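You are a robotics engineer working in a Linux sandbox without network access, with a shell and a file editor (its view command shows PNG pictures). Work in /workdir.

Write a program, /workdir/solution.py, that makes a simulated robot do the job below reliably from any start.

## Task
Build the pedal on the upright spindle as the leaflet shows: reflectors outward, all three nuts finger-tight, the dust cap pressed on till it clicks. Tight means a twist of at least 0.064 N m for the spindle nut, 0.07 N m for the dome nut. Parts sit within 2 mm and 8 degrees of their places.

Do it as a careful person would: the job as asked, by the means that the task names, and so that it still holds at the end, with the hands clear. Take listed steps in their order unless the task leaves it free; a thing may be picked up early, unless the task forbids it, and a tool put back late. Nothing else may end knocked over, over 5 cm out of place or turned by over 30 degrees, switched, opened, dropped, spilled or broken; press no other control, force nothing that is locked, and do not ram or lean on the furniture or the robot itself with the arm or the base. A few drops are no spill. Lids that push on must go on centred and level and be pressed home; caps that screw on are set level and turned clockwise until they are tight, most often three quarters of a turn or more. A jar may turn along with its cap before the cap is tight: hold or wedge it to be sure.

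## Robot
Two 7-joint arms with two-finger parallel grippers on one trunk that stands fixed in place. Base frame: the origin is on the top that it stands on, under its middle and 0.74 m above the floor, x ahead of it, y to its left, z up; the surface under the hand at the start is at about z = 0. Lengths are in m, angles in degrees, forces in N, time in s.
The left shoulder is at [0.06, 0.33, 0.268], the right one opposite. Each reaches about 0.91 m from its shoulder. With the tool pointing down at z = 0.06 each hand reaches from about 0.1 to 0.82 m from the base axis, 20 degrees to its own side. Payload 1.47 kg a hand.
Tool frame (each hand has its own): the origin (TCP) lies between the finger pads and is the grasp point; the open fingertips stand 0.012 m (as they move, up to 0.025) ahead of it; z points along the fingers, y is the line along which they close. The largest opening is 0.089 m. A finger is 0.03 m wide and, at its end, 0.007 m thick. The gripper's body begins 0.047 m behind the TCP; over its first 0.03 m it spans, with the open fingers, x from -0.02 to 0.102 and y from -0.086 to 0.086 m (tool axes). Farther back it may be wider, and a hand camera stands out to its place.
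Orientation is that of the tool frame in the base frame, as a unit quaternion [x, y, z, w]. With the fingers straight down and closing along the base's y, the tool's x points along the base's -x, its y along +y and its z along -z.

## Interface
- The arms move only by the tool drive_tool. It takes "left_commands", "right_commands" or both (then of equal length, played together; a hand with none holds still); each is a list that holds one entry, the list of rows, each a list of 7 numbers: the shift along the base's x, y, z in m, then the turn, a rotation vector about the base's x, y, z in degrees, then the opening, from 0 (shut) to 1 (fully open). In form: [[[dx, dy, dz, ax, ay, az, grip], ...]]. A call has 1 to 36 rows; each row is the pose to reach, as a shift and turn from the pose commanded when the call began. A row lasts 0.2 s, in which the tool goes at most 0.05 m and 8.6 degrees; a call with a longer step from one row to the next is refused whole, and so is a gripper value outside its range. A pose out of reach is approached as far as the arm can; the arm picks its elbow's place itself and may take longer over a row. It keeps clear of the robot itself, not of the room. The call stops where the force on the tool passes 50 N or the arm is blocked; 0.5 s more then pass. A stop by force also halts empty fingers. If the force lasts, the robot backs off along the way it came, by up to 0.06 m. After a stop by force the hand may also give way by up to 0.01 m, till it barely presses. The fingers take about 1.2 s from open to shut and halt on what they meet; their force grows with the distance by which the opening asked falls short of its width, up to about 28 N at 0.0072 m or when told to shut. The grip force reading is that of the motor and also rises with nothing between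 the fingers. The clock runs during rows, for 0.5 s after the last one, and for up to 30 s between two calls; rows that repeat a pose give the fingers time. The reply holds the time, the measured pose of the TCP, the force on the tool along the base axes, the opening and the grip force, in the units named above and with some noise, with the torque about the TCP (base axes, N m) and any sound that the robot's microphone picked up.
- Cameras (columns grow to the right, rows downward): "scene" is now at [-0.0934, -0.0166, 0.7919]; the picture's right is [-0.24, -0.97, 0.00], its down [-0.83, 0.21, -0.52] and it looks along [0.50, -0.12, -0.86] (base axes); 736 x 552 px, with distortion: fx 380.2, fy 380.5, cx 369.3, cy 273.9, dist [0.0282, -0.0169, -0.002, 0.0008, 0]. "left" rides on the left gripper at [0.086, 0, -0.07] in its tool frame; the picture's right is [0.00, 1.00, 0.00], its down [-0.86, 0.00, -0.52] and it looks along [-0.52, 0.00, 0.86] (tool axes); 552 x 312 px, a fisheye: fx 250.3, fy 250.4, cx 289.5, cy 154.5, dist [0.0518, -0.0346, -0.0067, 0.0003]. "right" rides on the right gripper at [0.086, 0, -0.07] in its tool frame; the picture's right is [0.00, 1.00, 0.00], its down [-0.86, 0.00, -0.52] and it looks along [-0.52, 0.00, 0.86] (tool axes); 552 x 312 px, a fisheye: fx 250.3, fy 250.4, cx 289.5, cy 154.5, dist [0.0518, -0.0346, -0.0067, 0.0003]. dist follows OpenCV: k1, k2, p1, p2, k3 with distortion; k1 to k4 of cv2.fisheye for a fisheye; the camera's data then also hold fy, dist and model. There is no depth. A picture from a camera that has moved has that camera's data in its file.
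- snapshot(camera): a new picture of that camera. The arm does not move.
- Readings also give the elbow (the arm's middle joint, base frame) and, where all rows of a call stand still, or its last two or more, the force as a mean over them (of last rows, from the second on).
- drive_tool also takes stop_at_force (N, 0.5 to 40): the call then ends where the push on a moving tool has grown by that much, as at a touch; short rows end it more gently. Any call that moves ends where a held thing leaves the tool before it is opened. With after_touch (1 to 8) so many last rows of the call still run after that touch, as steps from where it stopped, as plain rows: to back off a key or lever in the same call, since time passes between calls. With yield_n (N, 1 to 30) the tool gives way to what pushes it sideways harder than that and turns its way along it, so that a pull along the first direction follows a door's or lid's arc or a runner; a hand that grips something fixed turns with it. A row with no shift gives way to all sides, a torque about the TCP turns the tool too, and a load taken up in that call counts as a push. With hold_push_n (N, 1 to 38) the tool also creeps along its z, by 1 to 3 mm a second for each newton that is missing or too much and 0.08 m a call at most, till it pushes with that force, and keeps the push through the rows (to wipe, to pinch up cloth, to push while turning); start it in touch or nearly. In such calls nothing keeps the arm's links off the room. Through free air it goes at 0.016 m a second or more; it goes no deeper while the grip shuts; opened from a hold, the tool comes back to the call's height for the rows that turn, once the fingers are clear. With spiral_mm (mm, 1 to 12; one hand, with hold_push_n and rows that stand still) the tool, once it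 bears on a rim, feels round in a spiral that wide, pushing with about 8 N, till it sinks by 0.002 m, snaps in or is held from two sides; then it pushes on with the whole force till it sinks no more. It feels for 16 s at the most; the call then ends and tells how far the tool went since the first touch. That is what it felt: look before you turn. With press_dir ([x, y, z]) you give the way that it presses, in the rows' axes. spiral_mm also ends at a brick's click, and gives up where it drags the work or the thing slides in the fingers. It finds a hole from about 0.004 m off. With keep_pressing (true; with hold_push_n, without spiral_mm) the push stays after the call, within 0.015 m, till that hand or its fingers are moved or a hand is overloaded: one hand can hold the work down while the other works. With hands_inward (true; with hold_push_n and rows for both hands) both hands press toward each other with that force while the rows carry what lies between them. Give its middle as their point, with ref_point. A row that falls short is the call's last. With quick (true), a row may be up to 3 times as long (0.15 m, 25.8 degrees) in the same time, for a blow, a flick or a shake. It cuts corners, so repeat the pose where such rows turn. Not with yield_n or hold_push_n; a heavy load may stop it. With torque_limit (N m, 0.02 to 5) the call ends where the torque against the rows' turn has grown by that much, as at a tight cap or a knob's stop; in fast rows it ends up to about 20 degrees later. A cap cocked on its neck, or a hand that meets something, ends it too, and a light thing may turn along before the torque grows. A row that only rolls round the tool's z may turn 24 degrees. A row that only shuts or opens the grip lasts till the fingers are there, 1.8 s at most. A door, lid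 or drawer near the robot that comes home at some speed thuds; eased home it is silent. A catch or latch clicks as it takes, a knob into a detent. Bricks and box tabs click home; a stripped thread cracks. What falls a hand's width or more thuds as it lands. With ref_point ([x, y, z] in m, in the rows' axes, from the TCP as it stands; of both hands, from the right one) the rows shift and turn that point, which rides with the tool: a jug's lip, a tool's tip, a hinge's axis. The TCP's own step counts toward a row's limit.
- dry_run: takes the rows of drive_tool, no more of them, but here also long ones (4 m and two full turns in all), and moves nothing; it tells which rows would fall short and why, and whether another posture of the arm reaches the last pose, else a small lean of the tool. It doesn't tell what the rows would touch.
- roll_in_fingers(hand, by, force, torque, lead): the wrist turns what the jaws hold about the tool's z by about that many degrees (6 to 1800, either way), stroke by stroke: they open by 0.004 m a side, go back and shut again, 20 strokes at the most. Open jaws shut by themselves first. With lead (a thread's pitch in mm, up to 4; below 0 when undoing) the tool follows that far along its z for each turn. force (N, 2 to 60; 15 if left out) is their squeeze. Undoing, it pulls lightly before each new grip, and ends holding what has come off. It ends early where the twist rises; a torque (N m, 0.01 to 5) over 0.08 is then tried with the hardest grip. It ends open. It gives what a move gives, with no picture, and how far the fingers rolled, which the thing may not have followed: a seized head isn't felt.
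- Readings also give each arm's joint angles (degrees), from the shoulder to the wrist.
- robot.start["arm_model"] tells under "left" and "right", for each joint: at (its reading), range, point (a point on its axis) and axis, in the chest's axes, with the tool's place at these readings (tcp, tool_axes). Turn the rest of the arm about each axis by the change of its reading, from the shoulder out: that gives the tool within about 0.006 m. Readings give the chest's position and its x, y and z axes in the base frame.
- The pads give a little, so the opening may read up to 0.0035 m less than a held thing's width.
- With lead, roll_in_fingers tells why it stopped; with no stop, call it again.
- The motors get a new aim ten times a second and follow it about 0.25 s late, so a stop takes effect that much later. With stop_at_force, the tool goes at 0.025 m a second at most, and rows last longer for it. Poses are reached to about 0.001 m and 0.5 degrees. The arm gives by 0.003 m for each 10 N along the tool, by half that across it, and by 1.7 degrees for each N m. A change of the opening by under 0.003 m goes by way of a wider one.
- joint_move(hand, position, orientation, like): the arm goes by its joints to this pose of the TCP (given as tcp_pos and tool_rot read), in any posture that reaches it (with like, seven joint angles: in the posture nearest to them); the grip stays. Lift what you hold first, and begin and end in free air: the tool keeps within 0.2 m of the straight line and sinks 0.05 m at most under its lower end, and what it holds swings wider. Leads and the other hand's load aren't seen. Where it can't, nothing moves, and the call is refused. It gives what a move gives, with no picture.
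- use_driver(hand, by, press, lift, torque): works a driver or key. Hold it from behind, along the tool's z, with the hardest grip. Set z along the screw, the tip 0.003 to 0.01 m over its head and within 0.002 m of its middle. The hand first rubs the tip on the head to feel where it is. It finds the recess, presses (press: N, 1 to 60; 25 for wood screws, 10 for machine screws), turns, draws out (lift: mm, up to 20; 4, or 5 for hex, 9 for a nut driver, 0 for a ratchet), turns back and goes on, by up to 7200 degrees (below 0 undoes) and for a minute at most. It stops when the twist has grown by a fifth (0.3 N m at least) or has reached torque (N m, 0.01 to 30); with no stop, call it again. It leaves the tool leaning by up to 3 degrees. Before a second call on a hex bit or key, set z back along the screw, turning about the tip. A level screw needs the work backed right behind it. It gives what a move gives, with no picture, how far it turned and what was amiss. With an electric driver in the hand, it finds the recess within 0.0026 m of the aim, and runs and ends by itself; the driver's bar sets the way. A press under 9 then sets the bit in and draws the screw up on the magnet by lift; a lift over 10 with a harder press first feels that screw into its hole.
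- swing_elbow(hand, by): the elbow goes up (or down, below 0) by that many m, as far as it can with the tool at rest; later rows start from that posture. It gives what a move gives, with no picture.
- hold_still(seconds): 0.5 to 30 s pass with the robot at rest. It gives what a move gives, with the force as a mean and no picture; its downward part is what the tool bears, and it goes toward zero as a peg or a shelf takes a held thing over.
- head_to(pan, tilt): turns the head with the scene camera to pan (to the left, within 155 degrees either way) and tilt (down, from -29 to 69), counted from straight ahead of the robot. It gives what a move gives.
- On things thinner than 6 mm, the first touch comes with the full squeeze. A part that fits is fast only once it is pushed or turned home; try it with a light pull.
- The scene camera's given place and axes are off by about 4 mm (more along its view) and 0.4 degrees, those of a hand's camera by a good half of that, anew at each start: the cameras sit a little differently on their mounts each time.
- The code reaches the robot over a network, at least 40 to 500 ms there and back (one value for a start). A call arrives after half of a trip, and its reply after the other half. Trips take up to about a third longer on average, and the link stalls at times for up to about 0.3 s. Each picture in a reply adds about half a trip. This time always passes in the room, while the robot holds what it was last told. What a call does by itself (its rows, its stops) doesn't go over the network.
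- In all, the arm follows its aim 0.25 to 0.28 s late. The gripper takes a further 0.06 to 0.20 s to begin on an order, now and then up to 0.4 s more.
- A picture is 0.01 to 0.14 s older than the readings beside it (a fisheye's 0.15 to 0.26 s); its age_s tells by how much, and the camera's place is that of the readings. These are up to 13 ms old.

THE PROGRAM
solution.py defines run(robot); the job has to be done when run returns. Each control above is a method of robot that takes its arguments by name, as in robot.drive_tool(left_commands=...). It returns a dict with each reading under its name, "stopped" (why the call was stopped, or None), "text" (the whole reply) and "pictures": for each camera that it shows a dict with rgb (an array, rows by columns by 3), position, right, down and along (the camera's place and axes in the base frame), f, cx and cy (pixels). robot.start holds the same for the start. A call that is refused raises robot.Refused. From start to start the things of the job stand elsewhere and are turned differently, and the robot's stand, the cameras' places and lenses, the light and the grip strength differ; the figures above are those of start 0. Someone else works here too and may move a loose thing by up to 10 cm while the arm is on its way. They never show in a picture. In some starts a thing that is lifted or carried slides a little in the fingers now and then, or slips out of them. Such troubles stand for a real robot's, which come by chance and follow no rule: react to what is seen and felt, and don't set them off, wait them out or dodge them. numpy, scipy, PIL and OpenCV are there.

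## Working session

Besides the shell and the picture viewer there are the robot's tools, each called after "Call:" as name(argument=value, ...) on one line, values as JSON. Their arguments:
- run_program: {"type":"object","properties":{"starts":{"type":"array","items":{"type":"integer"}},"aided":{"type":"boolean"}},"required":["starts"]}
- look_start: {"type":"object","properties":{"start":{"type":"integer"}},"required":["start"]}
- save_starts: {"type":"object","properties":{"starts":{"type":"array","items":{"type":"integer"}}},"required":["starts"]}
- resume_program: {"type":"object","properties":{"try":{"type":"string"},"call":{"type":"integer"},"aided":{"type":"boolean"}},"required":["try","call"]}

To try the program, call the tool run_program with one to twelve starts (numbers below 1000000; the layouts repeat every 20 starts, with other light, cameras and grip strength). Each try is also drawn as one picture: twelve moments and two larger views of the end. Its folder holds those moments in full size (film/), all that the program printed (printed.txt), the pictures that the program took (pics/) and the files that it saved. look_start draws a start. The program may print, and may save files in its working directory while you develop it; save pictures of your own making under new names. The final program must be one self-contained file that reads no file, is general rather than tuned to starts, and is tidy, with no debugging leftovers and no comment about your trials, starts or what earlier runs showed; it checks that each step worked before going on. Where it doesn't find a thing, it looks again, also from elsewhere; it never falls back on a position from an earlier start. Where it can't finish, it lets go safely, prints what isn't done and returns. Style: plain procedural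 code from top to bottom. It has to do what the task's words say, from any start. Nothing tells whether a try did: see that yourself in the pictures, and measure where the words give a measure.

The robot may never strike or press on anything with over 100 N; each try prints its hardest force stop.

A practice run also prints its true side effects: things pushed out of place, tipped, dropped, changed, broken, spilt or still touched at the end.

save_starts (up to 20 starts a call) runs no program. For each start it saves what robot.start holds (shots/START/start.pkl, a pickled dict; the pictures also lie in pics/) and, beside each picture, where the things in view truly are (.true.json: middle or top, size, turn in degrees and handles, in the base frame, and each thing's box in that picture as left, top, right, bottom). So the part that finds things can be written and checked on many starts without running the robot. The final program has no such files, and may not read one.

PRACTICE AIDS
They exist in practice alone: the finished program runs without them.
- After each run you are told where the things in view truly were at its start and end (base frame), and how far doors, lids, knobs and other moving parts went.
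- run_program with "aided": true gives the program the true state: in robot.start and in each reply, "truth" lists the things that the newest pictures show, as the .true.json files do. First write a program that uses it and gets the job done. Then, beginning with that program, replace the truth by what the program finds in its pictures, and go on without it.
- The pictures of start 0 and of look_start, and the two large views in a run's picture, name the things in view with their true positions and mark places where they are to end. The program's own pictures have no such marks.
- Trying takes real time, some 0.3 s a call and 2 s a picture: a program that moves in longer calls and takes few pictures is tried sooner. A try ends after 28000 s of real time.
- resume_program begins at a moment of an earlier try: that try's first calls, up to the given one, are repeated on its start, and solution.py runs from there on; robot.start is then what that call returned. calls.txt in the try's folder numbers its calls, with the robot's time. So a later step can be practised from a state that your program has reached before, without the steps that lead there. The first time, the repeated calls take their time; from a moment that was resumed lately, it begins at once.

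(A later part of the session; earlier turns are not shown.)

```bash
cd /workdir; cat src/e_room.py
```

```text
# ---------------------------------------------------------------- what is in the way

MAP_LOW, MAP_HIGH = np.array([-100, -900]), np.array([800, 500])
MAP_SIZE = ((MAP_HIGH - MAP_LOW) / MAP_STEP).astype(int)
MARGINS = (0, 2, 4, 6, 10, 14)


def cells(points):
    """The height maps' cells under the points, as an index."""
    return tuple(np.round((points[..., :2] - MAP_LOW) / MAP_STEP).astype(int).clip(0, MAP_SIZE - 1).T)


def widened(heights, margin):
    size = 2 * int(margin / MAP_STEP) + 1
    return cv2.dilate(heights, cv2.getStructuringElement(cv2.MORPH_ELLIPSE, (size, size)))


def known_things(without=None):
    return ([(STAND, room.stand)] + [(LEAFLET, pose) for pose in room.leaflets] + built_things()
            + [(shape, pose) for shape, pose, owner in room.holders if owner is not without]
            + [(part.kind.shape, part.pose) for part in room.parts if part is not without])


def heights_of(things):
    """A map of how high the things stand over each cell."""
    heights = np.zeros(MAP_SIZE, np.float32)
    for shape, pose in things:
        rows, columns = cells(apply(pose, shape.corners))
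        low, high = np.array([rows.min(), columns.min()]).clip(1) - 1, np.minimum([rows.max() + 2, columns.max() + 2], MAP_SIZE)
        spots = plane(MAP_LOW + low * MAP_STEP, MAP_LOW + high * MAP_STEP, MAP_STEP, 0)
        window = heights[low[0]:high[0], low[1]:high[1]]
        for planes in solids_at(shape, pose):
            slope = np.where(np.abs(planes[:, 2]) < 1e-6, 1e-6, planes[:, 2])
            crossing = -(spots @ planes[:, :3].T + planes[:, 3] - np.hypot(planes[:, 0], planes[:, 1])) / slope
            top, bottom = crossing[..., slope > 0].min(-1), crossing[..., slope < 0].max(-1)
            np.maximum(window, np.where(top >= bottom, top, 0), out=window)
    return heights


def map_boards(views):
    """The boards are of a warmer wood than the table. Other kits' are thicker, and the wide ones hold tall, thin things."""
    colour, _ = colour_map(views, MAP_LOW, MAP_HIGH, BOARD_TOP - 1)
    warm = cv2.morphologyEx(np.uint8(colour[..., 1] > 0.12), cv2.MORPH_OPEN, np.ones((7, 7), np.uint8))
    heights = np.zeros(MAP_SIZE, np.float32)
    for outline in cv2.findContours(warm, cv2.RETR_EXTERNAL, cv2.CHAIN_APPROX_SIMPLE)[0]:
        board = cv2.fillConvexPoly(np.zeros_like(warm), cv2.convexHull(outline), 1)
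        inside = cv2.distanceTransform(board, cv2.DIST_L2, 3) * MAP_STEP
        if any(board[cells(pose[:3, 3])] for _, pose, _ in room.holders):
            np.maximum(heights, BOARD_TOP * board, out=heights)
        elif inside.max() > 15:
            np.maximum(heights, np.minimum(25 * board + 4 * inside * (inside.max() > 62), 130), out=heights)
    return heights


def map_clutter(views):
    """How high unknown things may stand: up to where no view sees the wood through them, with little overhang."""
    evidence = []
    for view in views:
        known = np.zeros(view.open_sight.shape, np.uint8)
        for shape, pose in known_things():
            pixels = project(view, apply(pose, shape.edges[:, 0]))
            if sample(view.open_sight, pixels).any():
                cv2.fillConvexPoly(known, cv2.convexHull(np.round(pixels).astype(np.int32)), 1)
        telling = view.open_sight * (1 - cv2.dilate(known, np.ones((5, 5), np.uint8)))
        evidence.append(np.stack([telling, telling * ~is_wood(view.colour)], -1))
    spots = np.float32(plane(MAP_LOW, MAP_HIGH, 2 * MAP_STEP, 0))
    heights = np.zeros(spots.shape[:2], np.float32)
    maybe = footing = np.ones(heights.shape, bool)
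    for z in range(4, 200, 8):
        points = spots[maybe] + np.float32(UP * z)
        telling, against = sum(sample(image, project(view, points)) for view, image in zip(views, evidence)).T
        heights[maybe] = np.where((telling > 1.5) & (against > 0.85 * telling), z + 6, heights[maybe])
        if z == 28:
            footing = widened(heights, 8) > 0
        if z >= 28:
            maybe = footing & (widened(heights, 4) > z - 30)
    return np.kron(heights, np.ones((2, 2), np.float32))


def load_points(opening):
    """Points all over the hand and what it holds, in the tool frame."""
    points = hand_points(round(opening))
    if arm.held:
        points = np.vstack([points, apply(arm.held.in_hand, arm.held.kind.shape.edges[:, 0])])
    return points


def obstacles(without=None):
    """Height maps of the known and of the unknown things, widened by each of the margins."""
    known = np.maximum(room.boards, heights_of(known_things(without)))
    return [[widened(heights, margin) for margin in MARGINS] for heights in (known, room.clutter)]


def clearances(maps, points):
    """By how many of the margins the points clear the known and the unknown things; 0 where they meet them."""
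    under = cells(points)
    return [sum(bool(np.all(points[:, 2] > heights[under] + 0.4)) for heights in stack) for stack in maps]


def lift_needed(maps, pose, opening):
    points = apply(pose, load_points(opening))
    under = cells(points)
    return max(0.0, np.max(np.maximum(maps[0][-1][under], maps[1][-1][under]) + (20 if arm.held else 12) - points[:, 2]))


def hover(maps, pose, opening):
    """The pose, raised till the hand is well clear of everything."""
    return shift(z=lift_needed(maps, pose, opening)) @ pose


def route(maps, goal, other_way=False):
    """Up, across at a height that clears everything, and down to the goal; a load rises only as its way asks."""
    height = (min if arm.held else max)(arm.aim[2, 3], goal[2, 3])
    start, end = (shift(z=height - pose[2, 3]) @ pose for pose in (arm.aim, goal))
    across = [start] + way_across(start, end, other_way)
    needs = [lift_needed(maps, pose, grip_gap()) for pose in across]
    lifts = np.maximum.accumulate(ndimage.maximum_filter1d(needs, 5 if arm.held else 2 * len(needs)))
    return through(arm.aim, [shift(z=lift) @ pose for lift, pose in zip(lifts, across)] + [goal])


def grip_gap():
    return gap() if arm.held else arm.opening


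def proven_route(maps, goal):
    """A route to the goal that the arm can follow, or None."""
    for other_way in (False, True) if abs(wrist_roll_at(goal)) > 125 else (False,):
        poses = route(maps, goal, other_way)
        some = poses[::-int(np.ceil(len(poses) / MAX_ROWS))][::-1]
        reply = ask("dry_run", right_commands=[rows_for(arm.aim, some, [arm.opening] * len(some))])
        if "right hand would fall short" not in reply:
            return poses
    return None


def follow(poses):
    """Drives along a route, and tidies the posture before the hand sinks; returns why it stopped, or None."""
    sinks = 1 + max(range(len(poses)), key=lambda k: (round(poses[k][2, 3]), k))
    stop = drive(poses[:sinks])
    if not stop:
        tidy_posture()
    return stop or drive(poses[sinks:])


def travel(goal):
    maps = obstacles()
    doubtful = abs(wrist_roll_at(goal)) > 125
    stop = follow(doubtful and proven_route(maps, goal) or route(maps, goal))
    if stop == FELL_SHORT:
        tidy_posture()
        stop = follow(proven_route(maps, goal) or route(maps, goal))
    if stop:
        raise Trouble(stop)


def is_alike(pose, other):
    return np.linalg.norm(pose[:3, 3] - other[:3, 3]) < 16 and np.linalg.norm(turn_between(pose, other)) < 10


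def limit_cost(pose):
    """Grows near the ends of the wrist's range, and where the arm would have to fold up against its own base."""
    from_base = np.hypot(*(apply(pose, [-22, 0, -150]) - arm.base)[:2])
    return max(0.0, abs(wrist_roll_at(pose)) - 150) / 6 + max(0.0, 180 - 0.18 * pose[2, 3] - from_base) / 3


def wrist_cost(pose):
    """Grows with the wrist's way to the pose, and steeply near the ends of its range."""
    return abs(wrist_roll_at(pose) - arm.reading["right_joint angles"][6]) / 180 + limit_cost(pose)


# ---------------------------------------------------------------- looking round

SURVEY = [(400, -150, -15), (400, 50, 0), (220, 50, 0), (230, -130, 0), (240, -150, 180), (240, 50, 180), (420, 50, 180),
          (420, -150, 180), (420, -350, 180), (280, -340, 180), (250, -550, 180), (420, -550, 180), (400, -350, 30),
          (400, -550, 10), (230, -550, 0)]
SECOND_SURVEY = [(330, -450, 90), (480, -250, 90), (330, -250, -90), (480, -50, -90), (330, -50, 90), (180, -50, -90),
                 (330, 130, -90), (480, 130, 0), (180, -480, 90), (480, -450, -90)]
SEARCH_LOW, SEARCH_HIGH = np.array([-30, -700]), np.array([600, 220])


def views_from_above(places):
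    """Views from a height that clears everything on the table."""
    views = []
    for x, y, yaw in places:
        rise(max(0.0, FREE_HEIGHT - arm.aim[2, 3]))
        drive(way_across(arm.aim, hand_pose([x, y, FREE_HEIGHT], yaw)))
        views.append(look())
    return views


def views_round_stand():
    """Near views from all sides, with the hand leaning to and fro."""
    views = []
    first = bearing(room.stand[:3, 3] - arm.base) + 30
    for k in range(6):
        yaw = first + 60 * k
        point = room.stand[:3, 3] + UP * (175, 210)[k % 2] + heading(yaw + 90) * (30, -30, 0)[k % 3]
        lean = (-12, 18)[k % 2]
        travel(hover(obstacles(), hand_pose(point + heading(yaw) * 1.5 * lean, yaw, lean), arm.opening))
        views.append(look())
    return views


def survey():
    """Finds the stand, calibrates the camera on it, and maps the parts and all else on the table."""
    room.boards = room.clutter = np.zeros(MAP_SIZE, np.float32)
    views = views_from_above(SURVEY)
    learn_table_colour(views)
    room.first_views = list(views)
    room.stand = find_stand(views, SEARCH_LOW, SEARCH_HIGH)
    if room.stand is None:
        views += views_from_above(SECOND_SURVEY)
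        room.stand = find_stand(views, SEARCH_LOW, SEARCH_HIGH)
    if room.stand is None:
        raise Missing("the stand with the spindle was not found")
    room.leaflets = find_leaflets(views, np.array([100, -1100]), np.array([800, 700]))
    views += views_round_stand()
    room.pedal = room.stand = calibrate(views, room.stand)
    find_parts(views, SEARCH_LOW, SEARCH_HIGH, KINDS.values())
    for part in room.parts:
        if part.rest.holder and abs(part.pose[2, 3] - part.rest.holder) < 1:
            room.holders.append((HOLDERS.get(part.kind.name, PEG), shift(z=-part.pose[2, 3]) @ part.pose, part))
    room.boards, room.clutter = map_boards(views), map_clutter(views)


def views_of(point, count, height):
    """Views of a point from several sides, with the hand at least that height over it."""
    maps = obstacles()
    hiding = [planes for shape, pose in known_things() if distance_to(solids_at(shape, pose), np.array([point]))[0] > 4
              for planes in solids_at(shape, pose)]
    options = []
    for yaw, (back, lean) in product(range(0, 360, 20), ((0, 0), (35, 0), (-30, 15), (40, -15))):
        pose = hover(maps, hand_pose(point + UP * height - heading(yaw) * back, yaw, lean), grip_gap())
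        hidden = hidden_by(hiding, np.array([point]), apply(pose, [86, 0, -70]))[0]
        options.append(((pose[2, 3] - point[2]) / 50 + 4 * hidden + abs(back) / 70, pose))
    views = []
    for _ in range(count + 14):
        if len(views) == count or not options:
            break
        pose = options.pop(int(np.argmin([cost + wrist_cost(pose) for cost, pose in options])))[1]
        if proven_route(maps, pose):
            travel(pose)
            views.append(look())
        near = 55 if views and is_alike(views[-1].tool, pose) else 5
        options = [(cost + (abs(wrap(hand_yaw(other) - hand_yaw(pose))) < near) * (5 if near > 5 else 0.5), other)
                   for cost, other in options]
    if not views:
        raise Trouble("the hand finds no place to look from")
    return views


def take_stock():
    """Finds the loose parts anew after they may have moved, first of all where something has changed."""
    set_opening(FULL_OPENING)
    views = views_from_above(SURVEY)
    changed = changes_between(views, room.first_views, SEARCH_LOW, SEARCH_HIGH)
    room.parts = [part for part in room.parts
                  if edge_match(nearest_views(views, middle_of(part), 7), part.kind.shape, part.pose)[0]
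                  > 0.6 * min(part.match, 1) * part.kind.usual_match]
    for within in (changed, 1):
        find_parts(views, SEARCH_LOW, SEARCH_HIGH, KINDS.values(), within)
    room.clutter = map_clutter(views)


def search(sort, around):
    """Looks for a missing part near a place, then over the whole table from two sets of places; returns it."""
    before = list(room.parts)
    for attempt in range(around is None, 3):
        if attempt == 0:
            find_parts(views_of(np.array([*around[:2], 10.0]), 5, 190), around[:2] - 150, around[:2] + 150, [sort])
        elif attempt == 1:
            take_stock()
        else:
            find_parts(views_from_above(SECOND_SURVEY), SEARCH_LOW, SEARCH_HIGH, [sort])
        for part in room.parts:
            if part.kind is sort and not any(part is old for old in before):
                return part
    raise Missing(f"a {sort.name} was not found")


def is_on_table(sort):
    """Whether all parts of that sort that aren't built lie on the table."""
    if count_missing(sort):
        take_stock()
        for part in [part for part in room.parts if part.kind is sort and part.match < SURE]:
            if not look_closely(part):
                forget(part)
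    return not count_missing(sort)
```

```bash
cd /workdir; cat src/f_hand.py
```

```text
# ---------------------------------------------------------------- picking up and putting down

FINGER_ROOM = 9.0


def grips_for(part, holds, heights=None):
    """The grips that the holds allow, raised where the fingertips would meet the ground or the map of heights."""
    ground = part.pose @ inverse(part.rest.pose)
    floor = min(ground[2, 3], BOARD_TOP)
    for way in holds:
        tip = tip_length(way.width)
        for yaw, lean, offset in product(way.yaws, way.leans, way.offsets):
            pose = ground @ turn(z=yaw) @ hand_pose([way.ahead, 0, way.height], 0, lean) @ shift(-offset, 0, way.depth - tip)
            if heights is None:
                short = max(0.0, floor + 0.8 - apply(pose, [(-16, 0, tip), (16, 0, tip)])[:, 2].min())
            else:
                points = apply(pose, hand_points(round(way.width + FINGER_ROOM)))
                short = max(0.0, np.max(heights[cells(points)] + 0.8 - points[:, 2]))
            if short < way.give:
                yield SimpleNamespace(pose=shift(z=short) @ pose, width=way.width, opening=way.opening, tip=way.tip,
                                      on_ground=short > 0 or way.opening > 0,
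                                      point=np.array([offset, 0, tip - way.depth]), then=[],
                                      cost=abs(lean - way.leans[0]) * way.fuss + abs(offset - way.offsets[0]) / 30
                                      + 10 * abs(pose[2, 1]) + short / way.depth + 8 * (way.opening > 0))


def safest(maps, options, opening, least):
    """Of the options, each with a pose, a cost and the poses that follow, the best one that is clear and within reach."""
    ranked = []
    for option in options:
        known, unknown = clearances(maps, apply(option.pose, load_points(opening(option))))
        if known >= least and unknown >= least - 1:
            cost = option.cost + wrist_cost(option.pose) + sum(map(limit_cost, option.then)) - known - 0.7 * unknown
            ranked.append((cost, len(ranked), option))
    refused, everything = [], obstacles()
    for _, _, option in sorted(ranked):
        poses = [option.pose, *option.then]
        if len(refused) < 20 and not any(is_alike(pose, other) for pose in poses for other in refused):
            beyond = next((pose for pose in poses if not proven_route(everything, pose)), None)
            if beyond is None:
                return option
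            refused.append(beyond)
    return None


def best_grip(part, holds, least, failed, place=None):
    """The safest grip that hasn't failed; given a place, only one with which the part can be brought there."""
    maps = obstacles(without=part)
    options = [grip for grip in grips_for(part, holds, maps[0][0] if least == 1 else None)
               if not any(is_alike(grip.pose, pose) for pose in failed)]
    if place is not None and part.rest is part.kind.rests[0]:
        for grip in options:
            grip.then = [place @ inverse(part.pose) @ grip.pose]
    return safest(maps, options, lambda grip: grip.width + FINGER_ROOM, least)


def roomy_grips(maps, part, pose, holds):
    """The hand's poses for grips that would have ample room if the part lay at the pose."""
    for grip in grips_for(SimpleNamespace(pose=pose, rest=part.rest), holds):
        if min(clearances(maps, apply(grip.pose, hand_points(round(grip.width + FINGER_ROOM))))) > 2:
            yield grip.pose


def forget(part):
    room.parts = [other for other in room.parts if other is not part]


def look_closely(part):
    """Measures how the part rests from near views; returns the views, or None if it isn't there any more."""
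    middle = middle_of(part)
    top = apply(part.pose, part.kind.shape.corners)[:, 2].max()
    angle = bearing((part.pose @ inverse(part.rest.pose))[:3, 0])
    views = []
    for height in (60, 25):
        views += views_of(np.array([*middle[:2], top - 1]), 3, height)
        best, *others = sorted((examine(views, part.kind, way, middle[:2], angle, 4) for way in part.kind.rests),
                               key=lambda seen: -seen.match * (1.1 if seen.rest is part.kind.rests[0] else 1))
        if best.match < 0.4 or all(other.match < 0.8 * best.match for other in others):
            break
    under, known = cells(apply(best.pose, part.kind.shape.corners)), obstacles(without=part)[0]
    on_uneven_ground = known[3][under].max() > known[0][under].min() + 2
    on_holder = best.pose[2, 3] > 15 + best.rest.pose[2, 3] and best.match > SURE
    if not on_holder and (on_uneven_ground or best.match < (0.9 if size_of(part.kind) > 50 else 0.55)):
        best = max([best, *examine_freely(views, part.kind, middle[:2])], key=lambda seen: seen.match)
    if best.match < 0.55:
        room.mistakes.append(part)
        return None
    part.rest, part.pose, part.match = best.rest, best.pose, best.match
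    room.clutter = np.where(widened(heights_of([(part.kind.shape, part.pose)]), 6) > 0, np.float32(0), room.clutter)
    return views


def pick(part, grip, views):
    """Takes the part and lifts it clear."""
    set_opening(grip.width + FINGER_ROOM)
    travel(hover(obstacles(), grip.pose, arm.opening))
    view = look()
    seen = refit(views + [view], part.kind.shape, part.pose, reaches=(2.5, 1.5, 1.2),
                 lean=2 if part.kind.shape is REFLECTOR else 0.01)
    if edge_match([view], part.kind.shape, seen)[0] < 0.25 * part.kind.usual_match:
        raise Trouble(f"the {part.kind.name} is not where it was")
    goal, part.pose = (seen @ inverse(part.pose) if part.rest.period else shift(*(seen - part.pose)[:3, 3])) @ grip.pose, seen
    go(shift(z=arm.aim[2, 3] - goal[2, 3]) @ goal)
    if feel_down(arm.aim[2, 3] - goal[2, 3] - 2.5, 5, 5):
        rise(40)
        raise Trouble(f"a finger met something beside the {part.kind.name}")
    settle(shift(z=1.5 * grip.on_ground) @ goal, grip.point, 0.6)
    on_ground = grip.on_ground and feel_down(5, 2, 0.5)
    closing = shift(z=0.5 * (on_ground and not grip.opening)) @ arm.aim
    empty = drive([closing] * 4, [arm.opening] + [grip.opening] * 3)
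    if empty or not max(grip.width - 4, grip.opening + 0.8) < gap() < grip.width + 2.5:
        set_opening(grip.width + FINGER_ROOM)
        rise(40)
        raise Trouble(f"the fingers missed the {part.kind.name}")
    drift = inverse(measured()) @ goal
    along, _, down = apply(drift, grip.point) - grip.point
    pitch = turn_between(np.eye(4), drift)[1]
    part.in_hand = shift(along, 0, down) @ about(grip.point, turn(y=pitch)) @ inverse(goal) @ part.pose
    part.grip, part.gap, arm.held = grip, gap(), part
    forget(part)
    rise(12, 4)
    go(hover(obstacles(), arm.aim, gap()))
    see_held(look())


def see_held(view):
    """Measures how the held part sits in the fingers; a large change is put down to a slide along them."""
    part = arm.held
    shape, point = part.kind.shape, part.grip.point

    def fitted(held, spreads):
        pose = fit([view], shape, lambda x, y, z, *spin: view.tool @ shift(x, y, z) @ about(point, turn(*spin)) @ held,
                   spreads, (2.5, 1.5, 1.2))
        return edge_match([view], shape, pose)[0], pose

    match, pose = fitted(part.in_hand, [0.15, 0.15, 0.15, 0.2, 0.3, 0.5])
    pitches = np.arange(-15, 16, 1.5) if height_of(part.kind) > 30 else [0]
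    tilted = [view.tool @ about(point, turn(y=pitch)) @ part.in_hand for pitch in pitches]
    rough = best_match([view], shape, tilted, -np.outer(np.arange(-2, min(22, height_of(part.kind) + 1), 0.5), UP))[1]
    slid_match, slid = fitted(inverse(view.tool) @ rough, [0.5, 0.3, 1, 0.3, 1, 0.5])
    if slid_match > 1.2 * match + 0.05:
        match, pose = slid_match, slid
    if match > 0.15:
        part.in_hand = inverse(view.tool) @ pose
    return match


def let_go():
    arm.held = None
    set_opening(gap() + FINGER_ROOM)


def free_spots(maps):
    """Spots of bare table with much room round them, well within reach and away from the spindle."""
    room_round = ndimage.distance_transform_edt(np.maximum(maps[0][0], maps[1][0]) < 1) * MAP_STEP
    spots = plane(MAP_LOW, MAP_HIGH, MAP_STEP, 0)
    reach = np.linalg.norm(spots - arm.base, axis=-1)
    fair = ((reach > 190) & (reach < 520) & (spots[..., 0] > 130) & (spots[..., 0] < 480) & (spots[..., 1] > -560)
            & (spots[..., 1] < 90) & (np.linalg.norm(spots - room.stand[:3, 3], axis=-1) > 100))
    return [(size, spots[tuple(cell)]) for size, cell, _ in peaks([np.minimum(room_round, 90) * fair], 15, 12, 14)]


def put_down(tip=0.0):
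    """Sets the held part on a free spot as it lay, or stood up by changing the hand's lean by tip.

    Where it can, it chooses a spot and turn at which the part can be gripped properly.
    """
    maps, part = obstacles(), arm.held
    middle = apply(part.in_hand, part.kind.shape.corners.mean(0))
    options = []
    for (size, spot), yaw in product(free_spots(maps), range(0, 360, 30)):
        pose = turn(z=yaw) @ part.rest.pose @ inverse(part.in_hand) @ turn(y=tip)
        lowest = apply(pose, load_points(gap()))[:, 2].min()
        pose = shift(*(spot - apply(pose, middle))[:2], 4 - lowest) @ pose
        resting = shift(z=-4) @ pose @ part.in_hand
        then = [] if tip else list(islice(roomy_grips(maps, part, resting, part.rest.holds), 1))
        options.append(SimpleNamespace(pose=pose, then=then, cost=-size / 20))
    place = (safest(maps, [option for option in options if option.then], lambda option: gap() + FINGER_ROOM, 2)
             or safest(maps, [option for option in options if not option.then], lambda option: gap() + FINGER_ROOM, 1))
    if place is None:
        raise Trouble("there is no free spot on the table")
    travel(hover(maps, place.pose, gap()))
    see_held(look())
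    lowest = apply(arm.aim, load_points(gap()))[:, 2].min()
    if not feel_down(lowest - 4, 4, 3):
        feel_down(10, 2.5, 0.6)
    part.pose = measured() @ part.in_hand
    let_go()
    room.parts.append(part)
    go(hover(obstacles(), arm.aim, arm.opening), 15)
    if tip:
        part.rest, part.pose = part.kind.rests[0], shift(*part.pose[:2, 3]) @ turn(z=bearing(part.pose[:3, 1]) - 90)


def drag(part):
    """Presses the shut fingertips on a part that can't be gripped, and draws it toward where it can."""
    maps = obstacles(without=part)
    corners = apply(part.pose, part.kind.shape.corners)
    top = np.array([*middle_of(part)[:2], corners[:, 2].max() + 1])
    underside = top + (apply(part.pose, part.kind.shape.edges[:, 0]) - top) * [0.55, 0.55, 0]
    underside[:, 2] = corners[:, 2].min() + 2
    touches = [hand_pose(top, yaw, lean) @ shift(15 * (lean > 0), 0, -tip_length(0))
               for yaw, lean in product(ALL_ROUND, (0, 20, 40))]
    touches = [pose for pose in touches if clearances(maps, apply(pose, hand_points(0)))[0]]
    options = []
    for angle, length in product(ALL_ROUND, (20, 45, 80)):
        moves = [shift(*heading(angle) * reach) for reach in range(length, 0, -5)]
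        if clearances(maps, np.vstack([apply(move, underside) for move in moves]))[0]:
            grips = roomy_grips(maps, part, moves[0] @ part.pose, part.rest.spare_holds + part.rest.holds)
            cost = length / 30 if next(grips, None) is not None else 12 - length / 30
            for pose in touches:
                least = min(min(clearances(maps, apply(move @ pose, hand_points(0)))) for move in moves[::4])
                options += [SimpleNamespace(pose=pose, then=[moves[0] @ pose], move=moves[0],
                                            cost=cost + hand_lean(pose) / 12 - least)] * (least > 0)
    best = safest(maps, options, lambda option: 0, 1)
    if best is None:
        raise Trouble(f"the hand can't get at the {part.kind.name}")
    set_opening(0)
    travel(hover(obstacles(), best.pose, 0))
    feel_down(arm.aim[2, 3] - best.pose[2, 3] + np.ptp(corners[:, 2]), 3, 1.5)
    start = measured()
    drive([arm.aim] * 3 + between(arm.aim, best.move @ arm.aim, 3), hold_push_n=3, press_dir=[0, 0, -1])
    part.pose = shift(*(measured() - start)[:2, 3]) @ part.pose
    ease_off(max(10.0, lift_needed(obstacles(), arm.aim, 0)))
    set_opening(FULL_OPENING)


def choose_grip(part, wanted, failed, offset, place):
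    """A grip or None, and whether it is one for fitting the part; the others stand it up or move it to a free spot."""
    holds = [way for way in part.rest.holds if wanted or way.tip]
    if offset and part.rest is part.kind.rests[0]:
        holds = [SimpleNamespace(**{**vars(way), "offsets": (offset,)}) for way in holds]
    for least in (2, 1):
        grip = best_grip(part, holds, least, failed, place)
        if grip:
            return grip, not grip.tip
        grip = best_grip(part, part.rest.spare_holds, least, failed)
        if grip:
            return grip, False
    return None, False


def confirm(part):
    """Looks closely at a part, and for it again if it has gone; returns it and the near views."""
    for _ in range(4):
        views = look_closely(part)
        if views:
            return part, views
        forget(part)
        part = search(part.kind, middle_of(part))
    raise Missing(f"a {part.kind.name} was not found")


def handle(part, wanted, offset=0, place=None):
    """Brings a part into the hand, ready for fitting, if it is wanted, or else onto a free spot."""
    failed = []
    for _ in range(7):
        part, views = confirm(part)
        if not wanted and not is_in_the_way(part):
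            return part
        grip, ready = choose_grip(part, wanted, failed, offset, place)
        if grip is None:
            drag(part)
            continue
        try:
            pick(part, grip, views)
        except Dropped:
            raise
        except Trouble as why:
            print(f"Trying again: {why}.")
            failed.append(grip.pose)
            continue
        if ready:
            return part
        put_down(grip.tip)
    raise Trouble(f"the {part.kind.name} could not be picked up")


def fetch(sort, offset=0, place=None):
    part = next((part for part in room.parts if part.kind is sort), None) or search(sort, None)
    return handle(part, True, offset, place)


def free_hand():
    """After a trouble: lifts the hand clear, and sets down what it holds."""
    try:
        if arm.held is None:
            let_go()
        go(hover(obstacles(), arm.aim, gap()), 5, stop_at_force=15)
        if arm.held:
            put_down()
    except Trouble:
        let_go()
        ease_off(max(5.0, lift_needed(obstacles(), arm.aim, arm.opening)))


def is_in_the_way(part):
    """Whether the part lies where the pedal or the hand at work on it would meet it or shut it in."""
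    corners = apply(part.pose, part.kind.shape.corners) - room.stand[:3, 3]
    reach = 40 if part.kind.shape is BARREL else 62 if corners[:, 2].max() > 30 else 52
    return np.hypot(corners[:, 0], corners[:, 1]).min() < reach and not any(owner is part for *_, owner in room.holders)


def clear_round_spindle():
    for part in list(filter(is_in_the_way, room.parts)):
        handle(part, False)
```

```bash
cd /workdir; cat src/g_build.py
```

```text
# ---------------------------------------------------------------- the pedal

TUBE_TOP, ROD_TOP, TREAD_LENGTH, SLOT_MIDDLE, FLANGE_LIP = 119.5, 117.5, 62.0, 8.45, 2.6
SEAT_HEIGHTS = {"large bearing": 36.0, "barrel": 36.0, "small bearing": 115.5, "washer": 120.7, "spindle nut": 122.6,
                "tread": 46.5, "reflector": 46.5, "end plate": 108.5, "dome nut": 111.0, "dust cap": 116.0}
SEAT_RADII = {"tread": ROD_RADIUS, "dome nut": ROD_RADIUS, "reflector": ROD_RADIUS + SLOT_MIDDLE}
CARRY_HEIGHT = SPINDLE_TOP + 22
NUT_TORQUE = 0.12
SEATED = 1.4
# For pushing a part down: the fingers' opening and yaws, how far outward of the part's middle they press, and the force.
PUSHES = {"small bearing": (10.5, ACROSS, 0, 8), "washer": (10.5, ACROSS, 0, 5), "tread": (8, ACROSS, 0, 10),
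          "reflector": (0, ALONG, 3.5, 8), "end plate": (23, ACROSS, 0, 10), "dome nut": (0, ALONG, 0, 3),
          "dust cap": (0, ACROSS, 0, 20)}


def seat_of(name, side=0):
    """Where a part belongs in the pedal's frame, whose x runs along the flange."""
    return turn(z=180 * side) @ shift(SEAT_RADII.get(name, 0.0), 0, SEAT_HEIGHTS[name])


def upright(pose):
    return shift(*pose[:3, 3]) @ turn(z=bearing(pose[:3, 0]))


def see_pedal(views, parts):
    """Measures, by these of its parts, how the pedal has turned on the spindle and how it leans in its play."""
    large = [(part.kind.shape, part.seat) for part in parts if part.kind.name in ("barrel", "tread", "end plate")]
    if not large:
        return
    shape, centred = joined(large), shift(*room.stand[:3, 3]) @ turn(z=bearing(room.pedal[:3, 0]))
    for turns in (np.arange(-6, 7, 2), np.arange(-90, 90, 3)):
        match, pose = best_match(views, shape, [centred @ turn(z=more) for more in turns], level_moves(1, 1))
        if match > 0.3:
            break
    room.pedal = fit(views, shape, lambda x, y, *lean: shift(x, y) @ about(centred[:3, 3] + 40 * UP, turn(*lean)) @ pose,
                     [0.3, 0.3, 0.5, 0.5, 5], (3, 2, 1.5, 1.2))


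def tone_shown(views, sort, pose):
    """How strongly the sort's tone shows at the pose, in the view that shows it best."""
    points = apply(pose, [sort.shape.edges[:, 0] * [scale, scale, 1] for scale in np.arange(0.5, 1, 0.1)])
    return max(np.percentile(sample(view.colour, project(view, points)) @ sort.tone[0], 92) for view in views)


def feel_seat(part):
    """Like see_seat, by the height at which the fingertips meet something."""
    part.raised = push_down(part)
    part.pose = room.pedal @ part.seat @ shift(z=part.raised)
    return part.raised > -2.4


def see_seat(part, count=2):
    """Looks for a part at its seat or stuck above it; notes its pose, and how far it is raised and turned."""
    sort = part.kind
    views = views_of(apply(room.pedal @ part.seat, UP * height_of(sort)), count, 50)
    others = [other for other in room.built if other is not part]
    see_pedal(views, others + [part])
    if sort.shape is DOME_NUT:
        return feel_seat(part)
    place = room.pedal @ part.seat
    blockers = solids_at(STAND_DETAIL, room.stand) + [planes for other in others
                                                      for planes in solids_at(other.kind.shape, room.pedal @ other.seat)]
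    turns = np.arange(-40, 41, 10) if sort.rests[0].period in (60, 360) else [0]
    raises = np.outer(np.arange(-0.5, min(SPINDLE_TOP + 1 - part.seat[2, 3], 72), 0.5), UP)
    rough = best_match(views, sort.shape, [place @ turn(z=yaw) for yaw in turns], raises, blockers)[1]
    part.pose = refit(views, sort.shape, rough, blockers, rise=1)
    if sort.shape is TREAD:
        part.pose = right_way_round(views, part.pose, blockers)
    part.raised, part.turned = part.pose[2, 3] - place[2, 3], bearing((inverse(place) @ part.pose)[:3, 0])
    part.match = edge_match(views, sort.shape, part.pose, blockers=blockers)[0] / sort.usual_match
    return part.match > 0.5 and tone_shown(views, sort, part.pose) > 0.8


# ---------------------------------------------------------------- putting a part on

def foot_of_held():
    return (measured() @ arm.held.in_hand)[:3, 3]


def holding_at(point, yaw):
    """The hand's pose that has the held part upright with its foot at the point."""
    return shift(*point) @ turn(z=yaw) @ inverse(arm.held.in_hand)


def carry_over(place, yaws):
    """Brings the held part over a place, turned there by the handiest of the yaws; returns its bearing."""
    outward = (place[:3, 3] - room.stand[:3, 3]) * [1, 1, 0]
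    options = []
    for yaw in bearing(place[:3, 0]) + np.array(yaws):
        pose = holding_at([*place[:2, 3], CARRY_HEIGHT], yaw)
        options.append(SimpleNamespace(pose=pose, yaw=yaw, then=[], cost=pose[:3, 2] @ outward / 3))
    best = safest(obstacles(), options, lambda option: gap(), 1)
    if best is None:
        raise Trouble(f"the hand can't bring the {arm.held.kind.name} to its place")
    travel(best.pose)
    see_held(look())
    return best.yaw


def come_over(entry, yaw):
    go(holding_at(entry + 8 * UP, yaw), 10)
    see_held(look())
    go(holding_at(entry + 2 * UP, yaw), 4)


def find_way_in(entry, yaw, depth=3.0, force=2.0, twists=(0,), tries=30):
    """Sets the held part's foot lightly on spots ever farther round the entry, till it sinks in by that depth."""
    drift, last_level = np.zeros(3), 0.0
    for attempt in range(tries):
        spot = entry + heading(137.5 * attempt) * 0.22 * np.sqrt(attempt)
        above = holding_at(spot - drift + 1.6 * UP, yaw + twists[attempt % len(twists)])
        drive([shift(z=above[2, 3] - arm.aim[2, 3]) @ arm.aim, above])
        if attempt % 8 == 7:
            see_held(look())
        feel_down(depth + 3 + 0.3 * force, force, 0.4)
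        miss = foot_of_held() - spot
        if miss[2] < -depth:
            return
        drift += 0.3 * miss * [1, 1, 0] - 0.1 * drift
        early, last_level = min(last_level, miss[2]), miss[2]
        if early > 1.2:
            # Two early touches running show that the part hangs lower than it seemed to.
            arm.held.in_hand = shift(*-early * measured()[2, :3]) @ arm.held.in_hand
            last_level = 0.0
    raise Trouble(f"the {arm.held.kind.name} finds no way on")


def enter(entry, yaw, **options):
    come_over(entry, yaw)
    find_way_in(entry, yaw, **options)


def side_force():
    drive([arm.aim] * 3)
    return np.array(arm.reading["right_mean force"]) * [1, 1, 0]


def slide_down(end):
    """Lowers the held part till its foot is at end; where it catches, it feels round in a spiral for the way on."""
    middle, caught = foot_of_held(), 0
    for _ in range(20):
        left = foot_of_held()[2] - end
        if left < 1:
            return
        if feel_down(left - 4, 5, 3) if left > 7 and not caught else feel_down(min(left + 0.3, 7), 5, 0.6):
            foot = foot_of_held()
            if foot[2] < end + 2:
                return
            caught += 1
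            middle = middle + 0.1 * side_force()
            way = middle + 0.45 * np.sqrt(caught - 1) * heading(137.5 * caught) - foot
            drive([shift(z=1.5) @ arm.aim, shift(*way[:2], 1.5) @ arm.aim])
        elif caught:
            middle, caught = foot_of_held(), 0
    if foot_of_held()[2] > end + 8:
        raise Trouble(f"the {arm.held.kind.name} sticks on its way down")


def foot_over_fingertips():
    return foot_of_held()[2] - apply(measured(), hand_points(round(gap())))[:, 2].min()


def slide_fingers_to(level):
    """Lowers the held part till the fingertips are at that level."""
    slide_down(level + foot_over_fingertips())


def leave_on():
    """Lets go, and lifts the hand clear of the pedal."""
    let_go()
    lowest = apply(arm.aim, hand_points(round(arm.opening)))[:, 2].min()
    rise(max(5.0, SPINDLE_TOP + 22 - lowest), 10)


def thread_on_spindle(sort, yaws, force):
    """Fetches a part and brings it onto the spindle's tip; returns its bearing."""
    fetch(sort)
    yaw = carry_over(room.stand @ turn(z=90), yaws)
    room_below = SPINDLE_TOP - TUBE_TOP - foot_over_fingertips()
    enter(apply(room.stand, UP * SPINDLE_TOP), yaw, depth=np.clip(room_below - 2.5, 1.3, 3), force=force)
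    go(holding_at([*room.stand[:2, 3], foot_of_held()[2]], yaw))
    return yaw


# ---------------------------------------------------------------- working on what is on

def lower_to(pose, opening):
    """Comes down on a pose with the fingers at that opening; tells whether they touched something."""
    set_opening(opening)
    start = shift(z=max(0.0, SPINDLE_TOP + 22 + tip_length(opening) - pose[2, 3])) @ pose
    travel(hover(obstacles(), start, opening))
    return feel_down(arm.aim[2, 3] - pose[2, 3], 4, 2)


def push_down(part, force=None):
    """Presses on a part with the fingertips on both sides of what it slides on; returns how far it is over its seat."""
    opening, yaws, outward, usual_force = PUSHES[part.kind.name]
    top = apply(room.pedal @ part.seat, [outward, 0, height_of(part.kind)])
    poses = [hand_pose(top + UP * tip_length(opening), bearing(room.pedal[:3, 0]) + yaw) for yaw in yaws]
    lower_to(min(poses, key=wrist_cost), opening)
    press(force or usual_force, 10)
    raised = measured()[2, 3] - tip_length(opening) - top[2]
    ease_off(SPINDLE_TOP + 30 - top[2])
    return raised


def push_home(part):
    if push_down(part) > SEATED:
        raise Trouble(f"the {part.kind.name} doesn't go down to its seat")


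def take_hold(sort, pose):
    """Grips a part that is on the spindle or on a rod."""
    resting = SimpleNamespace(pose=upright(pose), rest=sort.rests[0])
    grip = min(grips_for(resting, resting.rest.holds[:1]), key=lambda grip: grip.cost + wrist_cost(grip.pose))
    if lower_to(grip.pose, grip.width + FINGER_ROOM):
        raise Trouble(f"a finger met something beside the {sort.name}")
    set_opening(0)


def turn_by(sort, pose, angle):
    take_hold(sort, pose)
    go(about(pose[:3, 3], turn(z=angle)) @ arm.aim)
    leave_on()


def shake_barrel(pose):
    """Leads the barrel round in its play, so that it and its bearings drop into each other, and leaves it centred."""
    take_hold(KINDS["barrel"], pose)
    centred = shift(*(room.stand[:3, 3] - apply(pose, UP * 68))[:2]) @ arm.aim
    drive([shift(*heading(angle) * min(0.9, (900 - angle) / 300)) @ centred for angle in range(0, 901, 45)])
    leave_on()


# ---------------------------------------------------------------- the steps

def fit_large_bearing(part):
    """It slides the last of its way, which is too long for the fingers."""
    thread_on_spindle(part.kind, ALL_ROUND, 4)
    slide_down(68)
    leave_on()


def mend_large_bearing(part):
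    """Nothing: the barrel takes it along to its seat."""


def fit_barrel(part):
    yaw = thread_on_spindle(part.kind, ACROSS, 3)
    slide_down(part.seat[2, 3])
    settle(holding_at([*room.stand[:2, 3], foot_of_held()[2] + 0.3], yaw), apply(arm.held.in_hand, UP * 30), 0.3)
    room.pedal = shift(*room.stand[:3, 3]) @ turn(z=yaw)
    leave_on()


def mend_barrel(part):
    shake_barrel(part.pose)


def fit_small_bearing(part):
    thread_on_spindle(part.kind, ALL_ROUND, 5)
    slide_fingers_to(TUBE_TOP + 0.5)
    leave_on()
    mend_small_bearing(part)


def mend_small_bearing(part):
    for _ in range(4):
        if push_down(part) < SEATED:
            return
        shake_barrel(room.pedal @ seat_of("barrel"))
    raise Trouble("the small bearing doesn't go into the barrel")


def fit_washer(part):
    thread_on_spindle(part.kind, ALL_ROUND, 2)
    slide_fingers_to(TUBE_TOP + 1.5)
    leave_on()


def fit_spindle_nut(part):
    fetch(part.kind)
    entry = apply(room.stand, UP * SPINDLE_TOP)
    come_over(entry, carry_over(room.stand, ALL_ROUND))
    feel_down(5, 2.5, 0.4)
    for _ in range(8):
        miss = (entry - foot_of_held()) * [1, 1, 0]
        if np.linalg.norm(miss) < 0.7:
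            break
        drive([shift(z=2) @ arm.aim, shift(*0.5 * miss + 2 * UP) @ arm.aim])
        feel_down(5, 2.5, 0.4)
    too_high = measured()[2, 3] - tip_length(gap()) - foot_of_held()[2] - 1
    if too_high > 1:
        arm.held = None
        drive([arm.aim] + [shift(z=-too_high) @ arm.aim] * 3, [gap() + 4] * 3 + [0])
    tighten_spindle_nut()


def mend_spindle_nut(part):
    take_hold(part.kind, shift(*room.stand[:2, 3] - part.pose[:2, 3]) @ part.pose)
    tighten_spindle_nut()


def tighten_spindle_nut():
    arm.held = None
    for _ in range(6):
        arm.reading = ask("roll_in_fingers", hand="right", by=1800, lead=1.25, force=15, torque=NUT_TORQUE)
        arm.aim, arm.opening = measured(), gap()
        if arm.reading["stopped"] or gap() < 18:
            break
    if "torque asked for" not in (arm.reading["stopped"] or "") or gap() < 18:
        raise Trouble("the spindle nut didn't come tight")
    rise(30, 10)


def fit_tread(part):
    place = room.pedal @ part.seat
    fetch(part.kind, place=shift(z=CARRY_HEIGHT - place[2, 3]) @ upright(place))
    yaw = carry_over(place, [0])
    enter(apply(place, UP * (ROD_TOP - part.seat[2, 3])), yaw, force=3)
    slide_down(part.seat[2, 3])
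    if foot_of_held()[2] > part.seat[2, 3] + 1.2:
        find_way_in(apply(place, UP * FLANGE_LIP), yaw, 1.4, 4, (0, -2.5, 2.5, -5, 5), 10)
    leave_on()


def is_askew(part):
    return part.kind.shape is TREAD and abs(part.turned) > 4


def mend_tread(part):
    """A tread that has turned a little stands on a lip of the flange."""
    if part.raised < 2 * FLANGE_LIP or is_askew(part):
        turn_by(part.kind, part.pose, -part.turned)
    if part.raised > 1:
        push_home(part)


def check_tread(tread):
    """Squares a built tread if it has turned on its rod."""
    for _ in range(3):
        if not see_seat(tread, 3) or not is_askew(tread):
            return
        turn_by(tread.kind, tread.pose, -tread.turned)
    see_seat(tread, 3)


def fit_reflector(part):
    tread = next(other for other in room.built if other.kind.shape is TREAD and other.seat[0, 3] * part.seat[0, 3] > 0)
    check_tread(tread)
    place = tread.pose @ shift(SLOT_MIDDLE)
    held = fetch(part.kind)
    if held.in_hand[2, 2] > 0:
        held.in_hand = held.in_hand @ inverse(held.rest.pose) @ turn(z=180) @ held.rest.pose
    enter(apply(place, UP * TREAD_LENGTH), carry_over(place, ACROSS))
    slide_fingers_to(ROD_TOP + 1.5)
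    leave_on()


def fit_end_plate(part):
    for tread in [other for other in room.built if other.kind.shape is TREAD]:
        check_tread(tread)
    fetch(part.kind)
    enter(apply(room.pedal, UP * TUBE_TOP), carry_over(room.pedal @ part.seat, ACROSS), depth=4.5, force=3,
          twists=(0, 0.8, -0.8))
    slide_down(part.seat[2, 3])
    leave_on()
    push_home(part)


def stroke_for(seat):
    """The hand's yaw in the middle of a stroke, and the nut's offset in the fingers that keeps them off the barrel."""
    place = room.pedal @ seat
    outward = bearing(place[:3, 0])
    return min([(outward, 8), (outward + 180, -8)], key=lambda way: abs(wrist_roll_at(hand_pose(place[:3, 3], way[0]))))


def on_dome_nut(foot, yaw, offset):
    """The hand's pose with the nut between its fingertips."""
    return hand_pose(foot + UP * (2.5 + tip_length(12)), yaw) @ shift(-offset)


def fit_dome_nut(part):
    place = room.pedal @ part.seat
    middle, offset = stroke_for(part.seat)
    start = middle + 60 - bearing(place[:3, 0]) - hand_yaw(inverse(fetch(part.kind, offset).in_hand))
    enter(apply(place, UP * (ROD_TOP - part.seat[2, 3])), carry_over(place, [start]), depth=1.3, force=2.5)
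    tighten_dome_nut(foot_of_held(), middle, offset)


def mend_dome_nut(part):
    middle, offset = stroke_for(part.seat)
    if lower_to(on_dome_nut(part.pose[:3, 3], middle + 60, offset), 17):
        raise Trouble("a finger met something beside the dome nut")
    set_opening(0)
    tighten_dome_nut(part.pose[:3, 3].copy(), middle, offset)


def tighten_dome_nut(foot, middle, offset):
    """Turns the gripped nut by a third of a turn a stroke, till it has withstood the torque twice running."""
    arm.held, stops = None, 0
    for stroke in range(32):
        step = 4 if stops else 8
        sweep = [about(foot, turn(z=-angle)) @ arm.aim for angle in range(step, 121, step)]
        stop = drive(sweep, torque_limit=NUT_TORQUE, **({"hold_push_n": 2} if stroke < 3 else {}))
        if gap() < 9:
            raise Dropped("the fingers lost the dome nut")
        stops = stops + 1 if "torque grew" in (stop or "") else 0
        turned = wrap(middle + 60 - hand_yaw(measured()))
        if stops > 1 and turned < 45:
            set_opening(16)
            return rise(40, 10)
        foot[2] = max(foot[2] - 0.8 * turned / 360, SEAT_HEIGHTS["dome nut"] - 0.5)
        back = between_yaws(middle + 60 - turned, middle + 60)
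        poses = [arm.aim] + [on_dome_nut(foot, yaw, offset) for yaw in [*back, back[-1], back[-1]]]
        drive(poses, [16] * (len(poses) - 1) + [0])
    raise Trouble("the dome nut didn't come tight")


def between_yaws(start, end):
    return np.linspace(start, end, int(abs(end - start) / 8) + 2)[1:]


def turn_to_square():
    return wrap(bearing(room.stand[:3, 1]) - bearing(room.pedal[:3, 0]), 180)


def square_pedal():
    """Turns the pedal back along the stand; it follows the nuts a little as they come tight."""
    plate = next(part for part in room.built if part.kind.shape is END_PLATE)
    for _ in range(3):
        if abs(turn_to_square()) > 3:
            turn_by(plate.kind, room.pedal @ plate.seat, turn_to_square())
            see_seat(plate)
    if abs(turn_to_square()) > 6:
        raise Trouble("the pedal doesn't stay square to the stand")


def fit_dust_cap(part):
    square_pedal()
    across = -hand_yaw(inverse(fetch(part.kind).in_hand))
    yaw = carry_over(room.pedal, [across, across + 180])
    come_over(apply(room.stand, UP * SPINDLE_TOP), yaw)
    arm.heard = ""
    slide_down(TUBE_TOP + 1)
    find_way_in(apply(room.stand, UP * TUBE_TOP), yaw, 1.2, 4)
    leave_on()
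    mend_dust_cap(part)


def is_latched():
    """Whether the cap has clicked home since it last popped loose."""
    return arm.heard.rfind("snap") > arm.heard.rfind("pop")


def mend_dust_cap(part):
    for force in (14, 20, 28, 36):
        if push_down(part, force) < SEATED and is_latched():
            return
    raise Trouble("the dust cap didn't click home")


STEPS = [("large bearing", 0, fit_large_bearing, mend_large_bearing), ("barrel", 0, fit_barrel, mend_barrel),
         ("small bearing", 0, fit_small_bearing, mend_small_bearing), ("washer", 0, fit_washer, push_home),
         ("spindle nut", 0, fit_spindle_nut, mend_spindle_nut),
         ("tread", 0, fit_tread, mend_tread), ("tread", 1, fit_tread, mend_tread),
         ("reflector", 0, fit_reflector, push_home), ("reflector", 1, fit_reflector, push_home),
         ("end plate", 0, fit_end_plate, push_home),
         ("dome nut", 0, fit_dome_nut, mend_dome_nut), ("dome nut", 1, fit_dome_nut, mend_dome_nut),
         ("dust cap", 0, fit_dust_cap, mend_dust_cap)]


def carry_out(name, side, fit_it, mend):
    """Fits a part and checks it at its seat; mends or repeats what has gone wrong."""
    part = SimpleNamespace(kind=KINDS[name], seat=seat_of(name, side))
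    action, mended = fit_it, 0
    for _ in range(7):
        trouble = None
        try:
            if not room.built:
                clear_round_spindle()
            action(part)
        except Trouble as why:
            print(f"Trying again: {why}.")
            trouble = why
            free_hand()
            if action is fit_it and not isinstance(why, Missing) and is_on_table(part.kind):
                continue
        mended += not trouble and action is mend
        if not see_seat(part) and not see_seat(part, 4) and (trouble or is_on_table(part.kind)):
            if isinstance(trouble, Missing):
                raise trouble
            action = fit_it
        elif not trouble and (mended > 1 or part.raised < SEATED + 0.6 * mended and not is_askew(part)):
            room.built.append(part)
            return
        else:
            action = mend
    raise Trouble(f"the {name} could not be fitted")


def park_left_hand():
    start = measured("left")
    poses = between(start, hand_pose([250, 450, 350], 30))
    arm.reading = ask("drive_tool", left_commands=[rows_for(start, poses, [FULL_OPENING] * len(poses))])


def run(robot):
    arm.robot, arm.reading, arm.held = robot, robot.start, None
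    arm.aim, arm.opening = measured(), FULL_OPENING
    arm.base = np.array(robot.start["arm_model"]["right"]["point"][0]) * 1000
    try:
        park_left_hand()
        survey()
        for step in STEPS:
            carry_out(*step)
        square_pedal()
        if not is_latched():
            mend_dust_cap(room.built[-1])
        print("The pedal is built.")
    except Trouble as why:
        left = ", ".join(name for name, *_ in STEPS[len(room.built):]) or "the last check"
        print(f"Not done: {left}, because {why}.")
        if room.stand is not None:
            free_hand()
    ease_off(max(5.0, FREE_HEIGHT - arm.aim[2, 3]))
```

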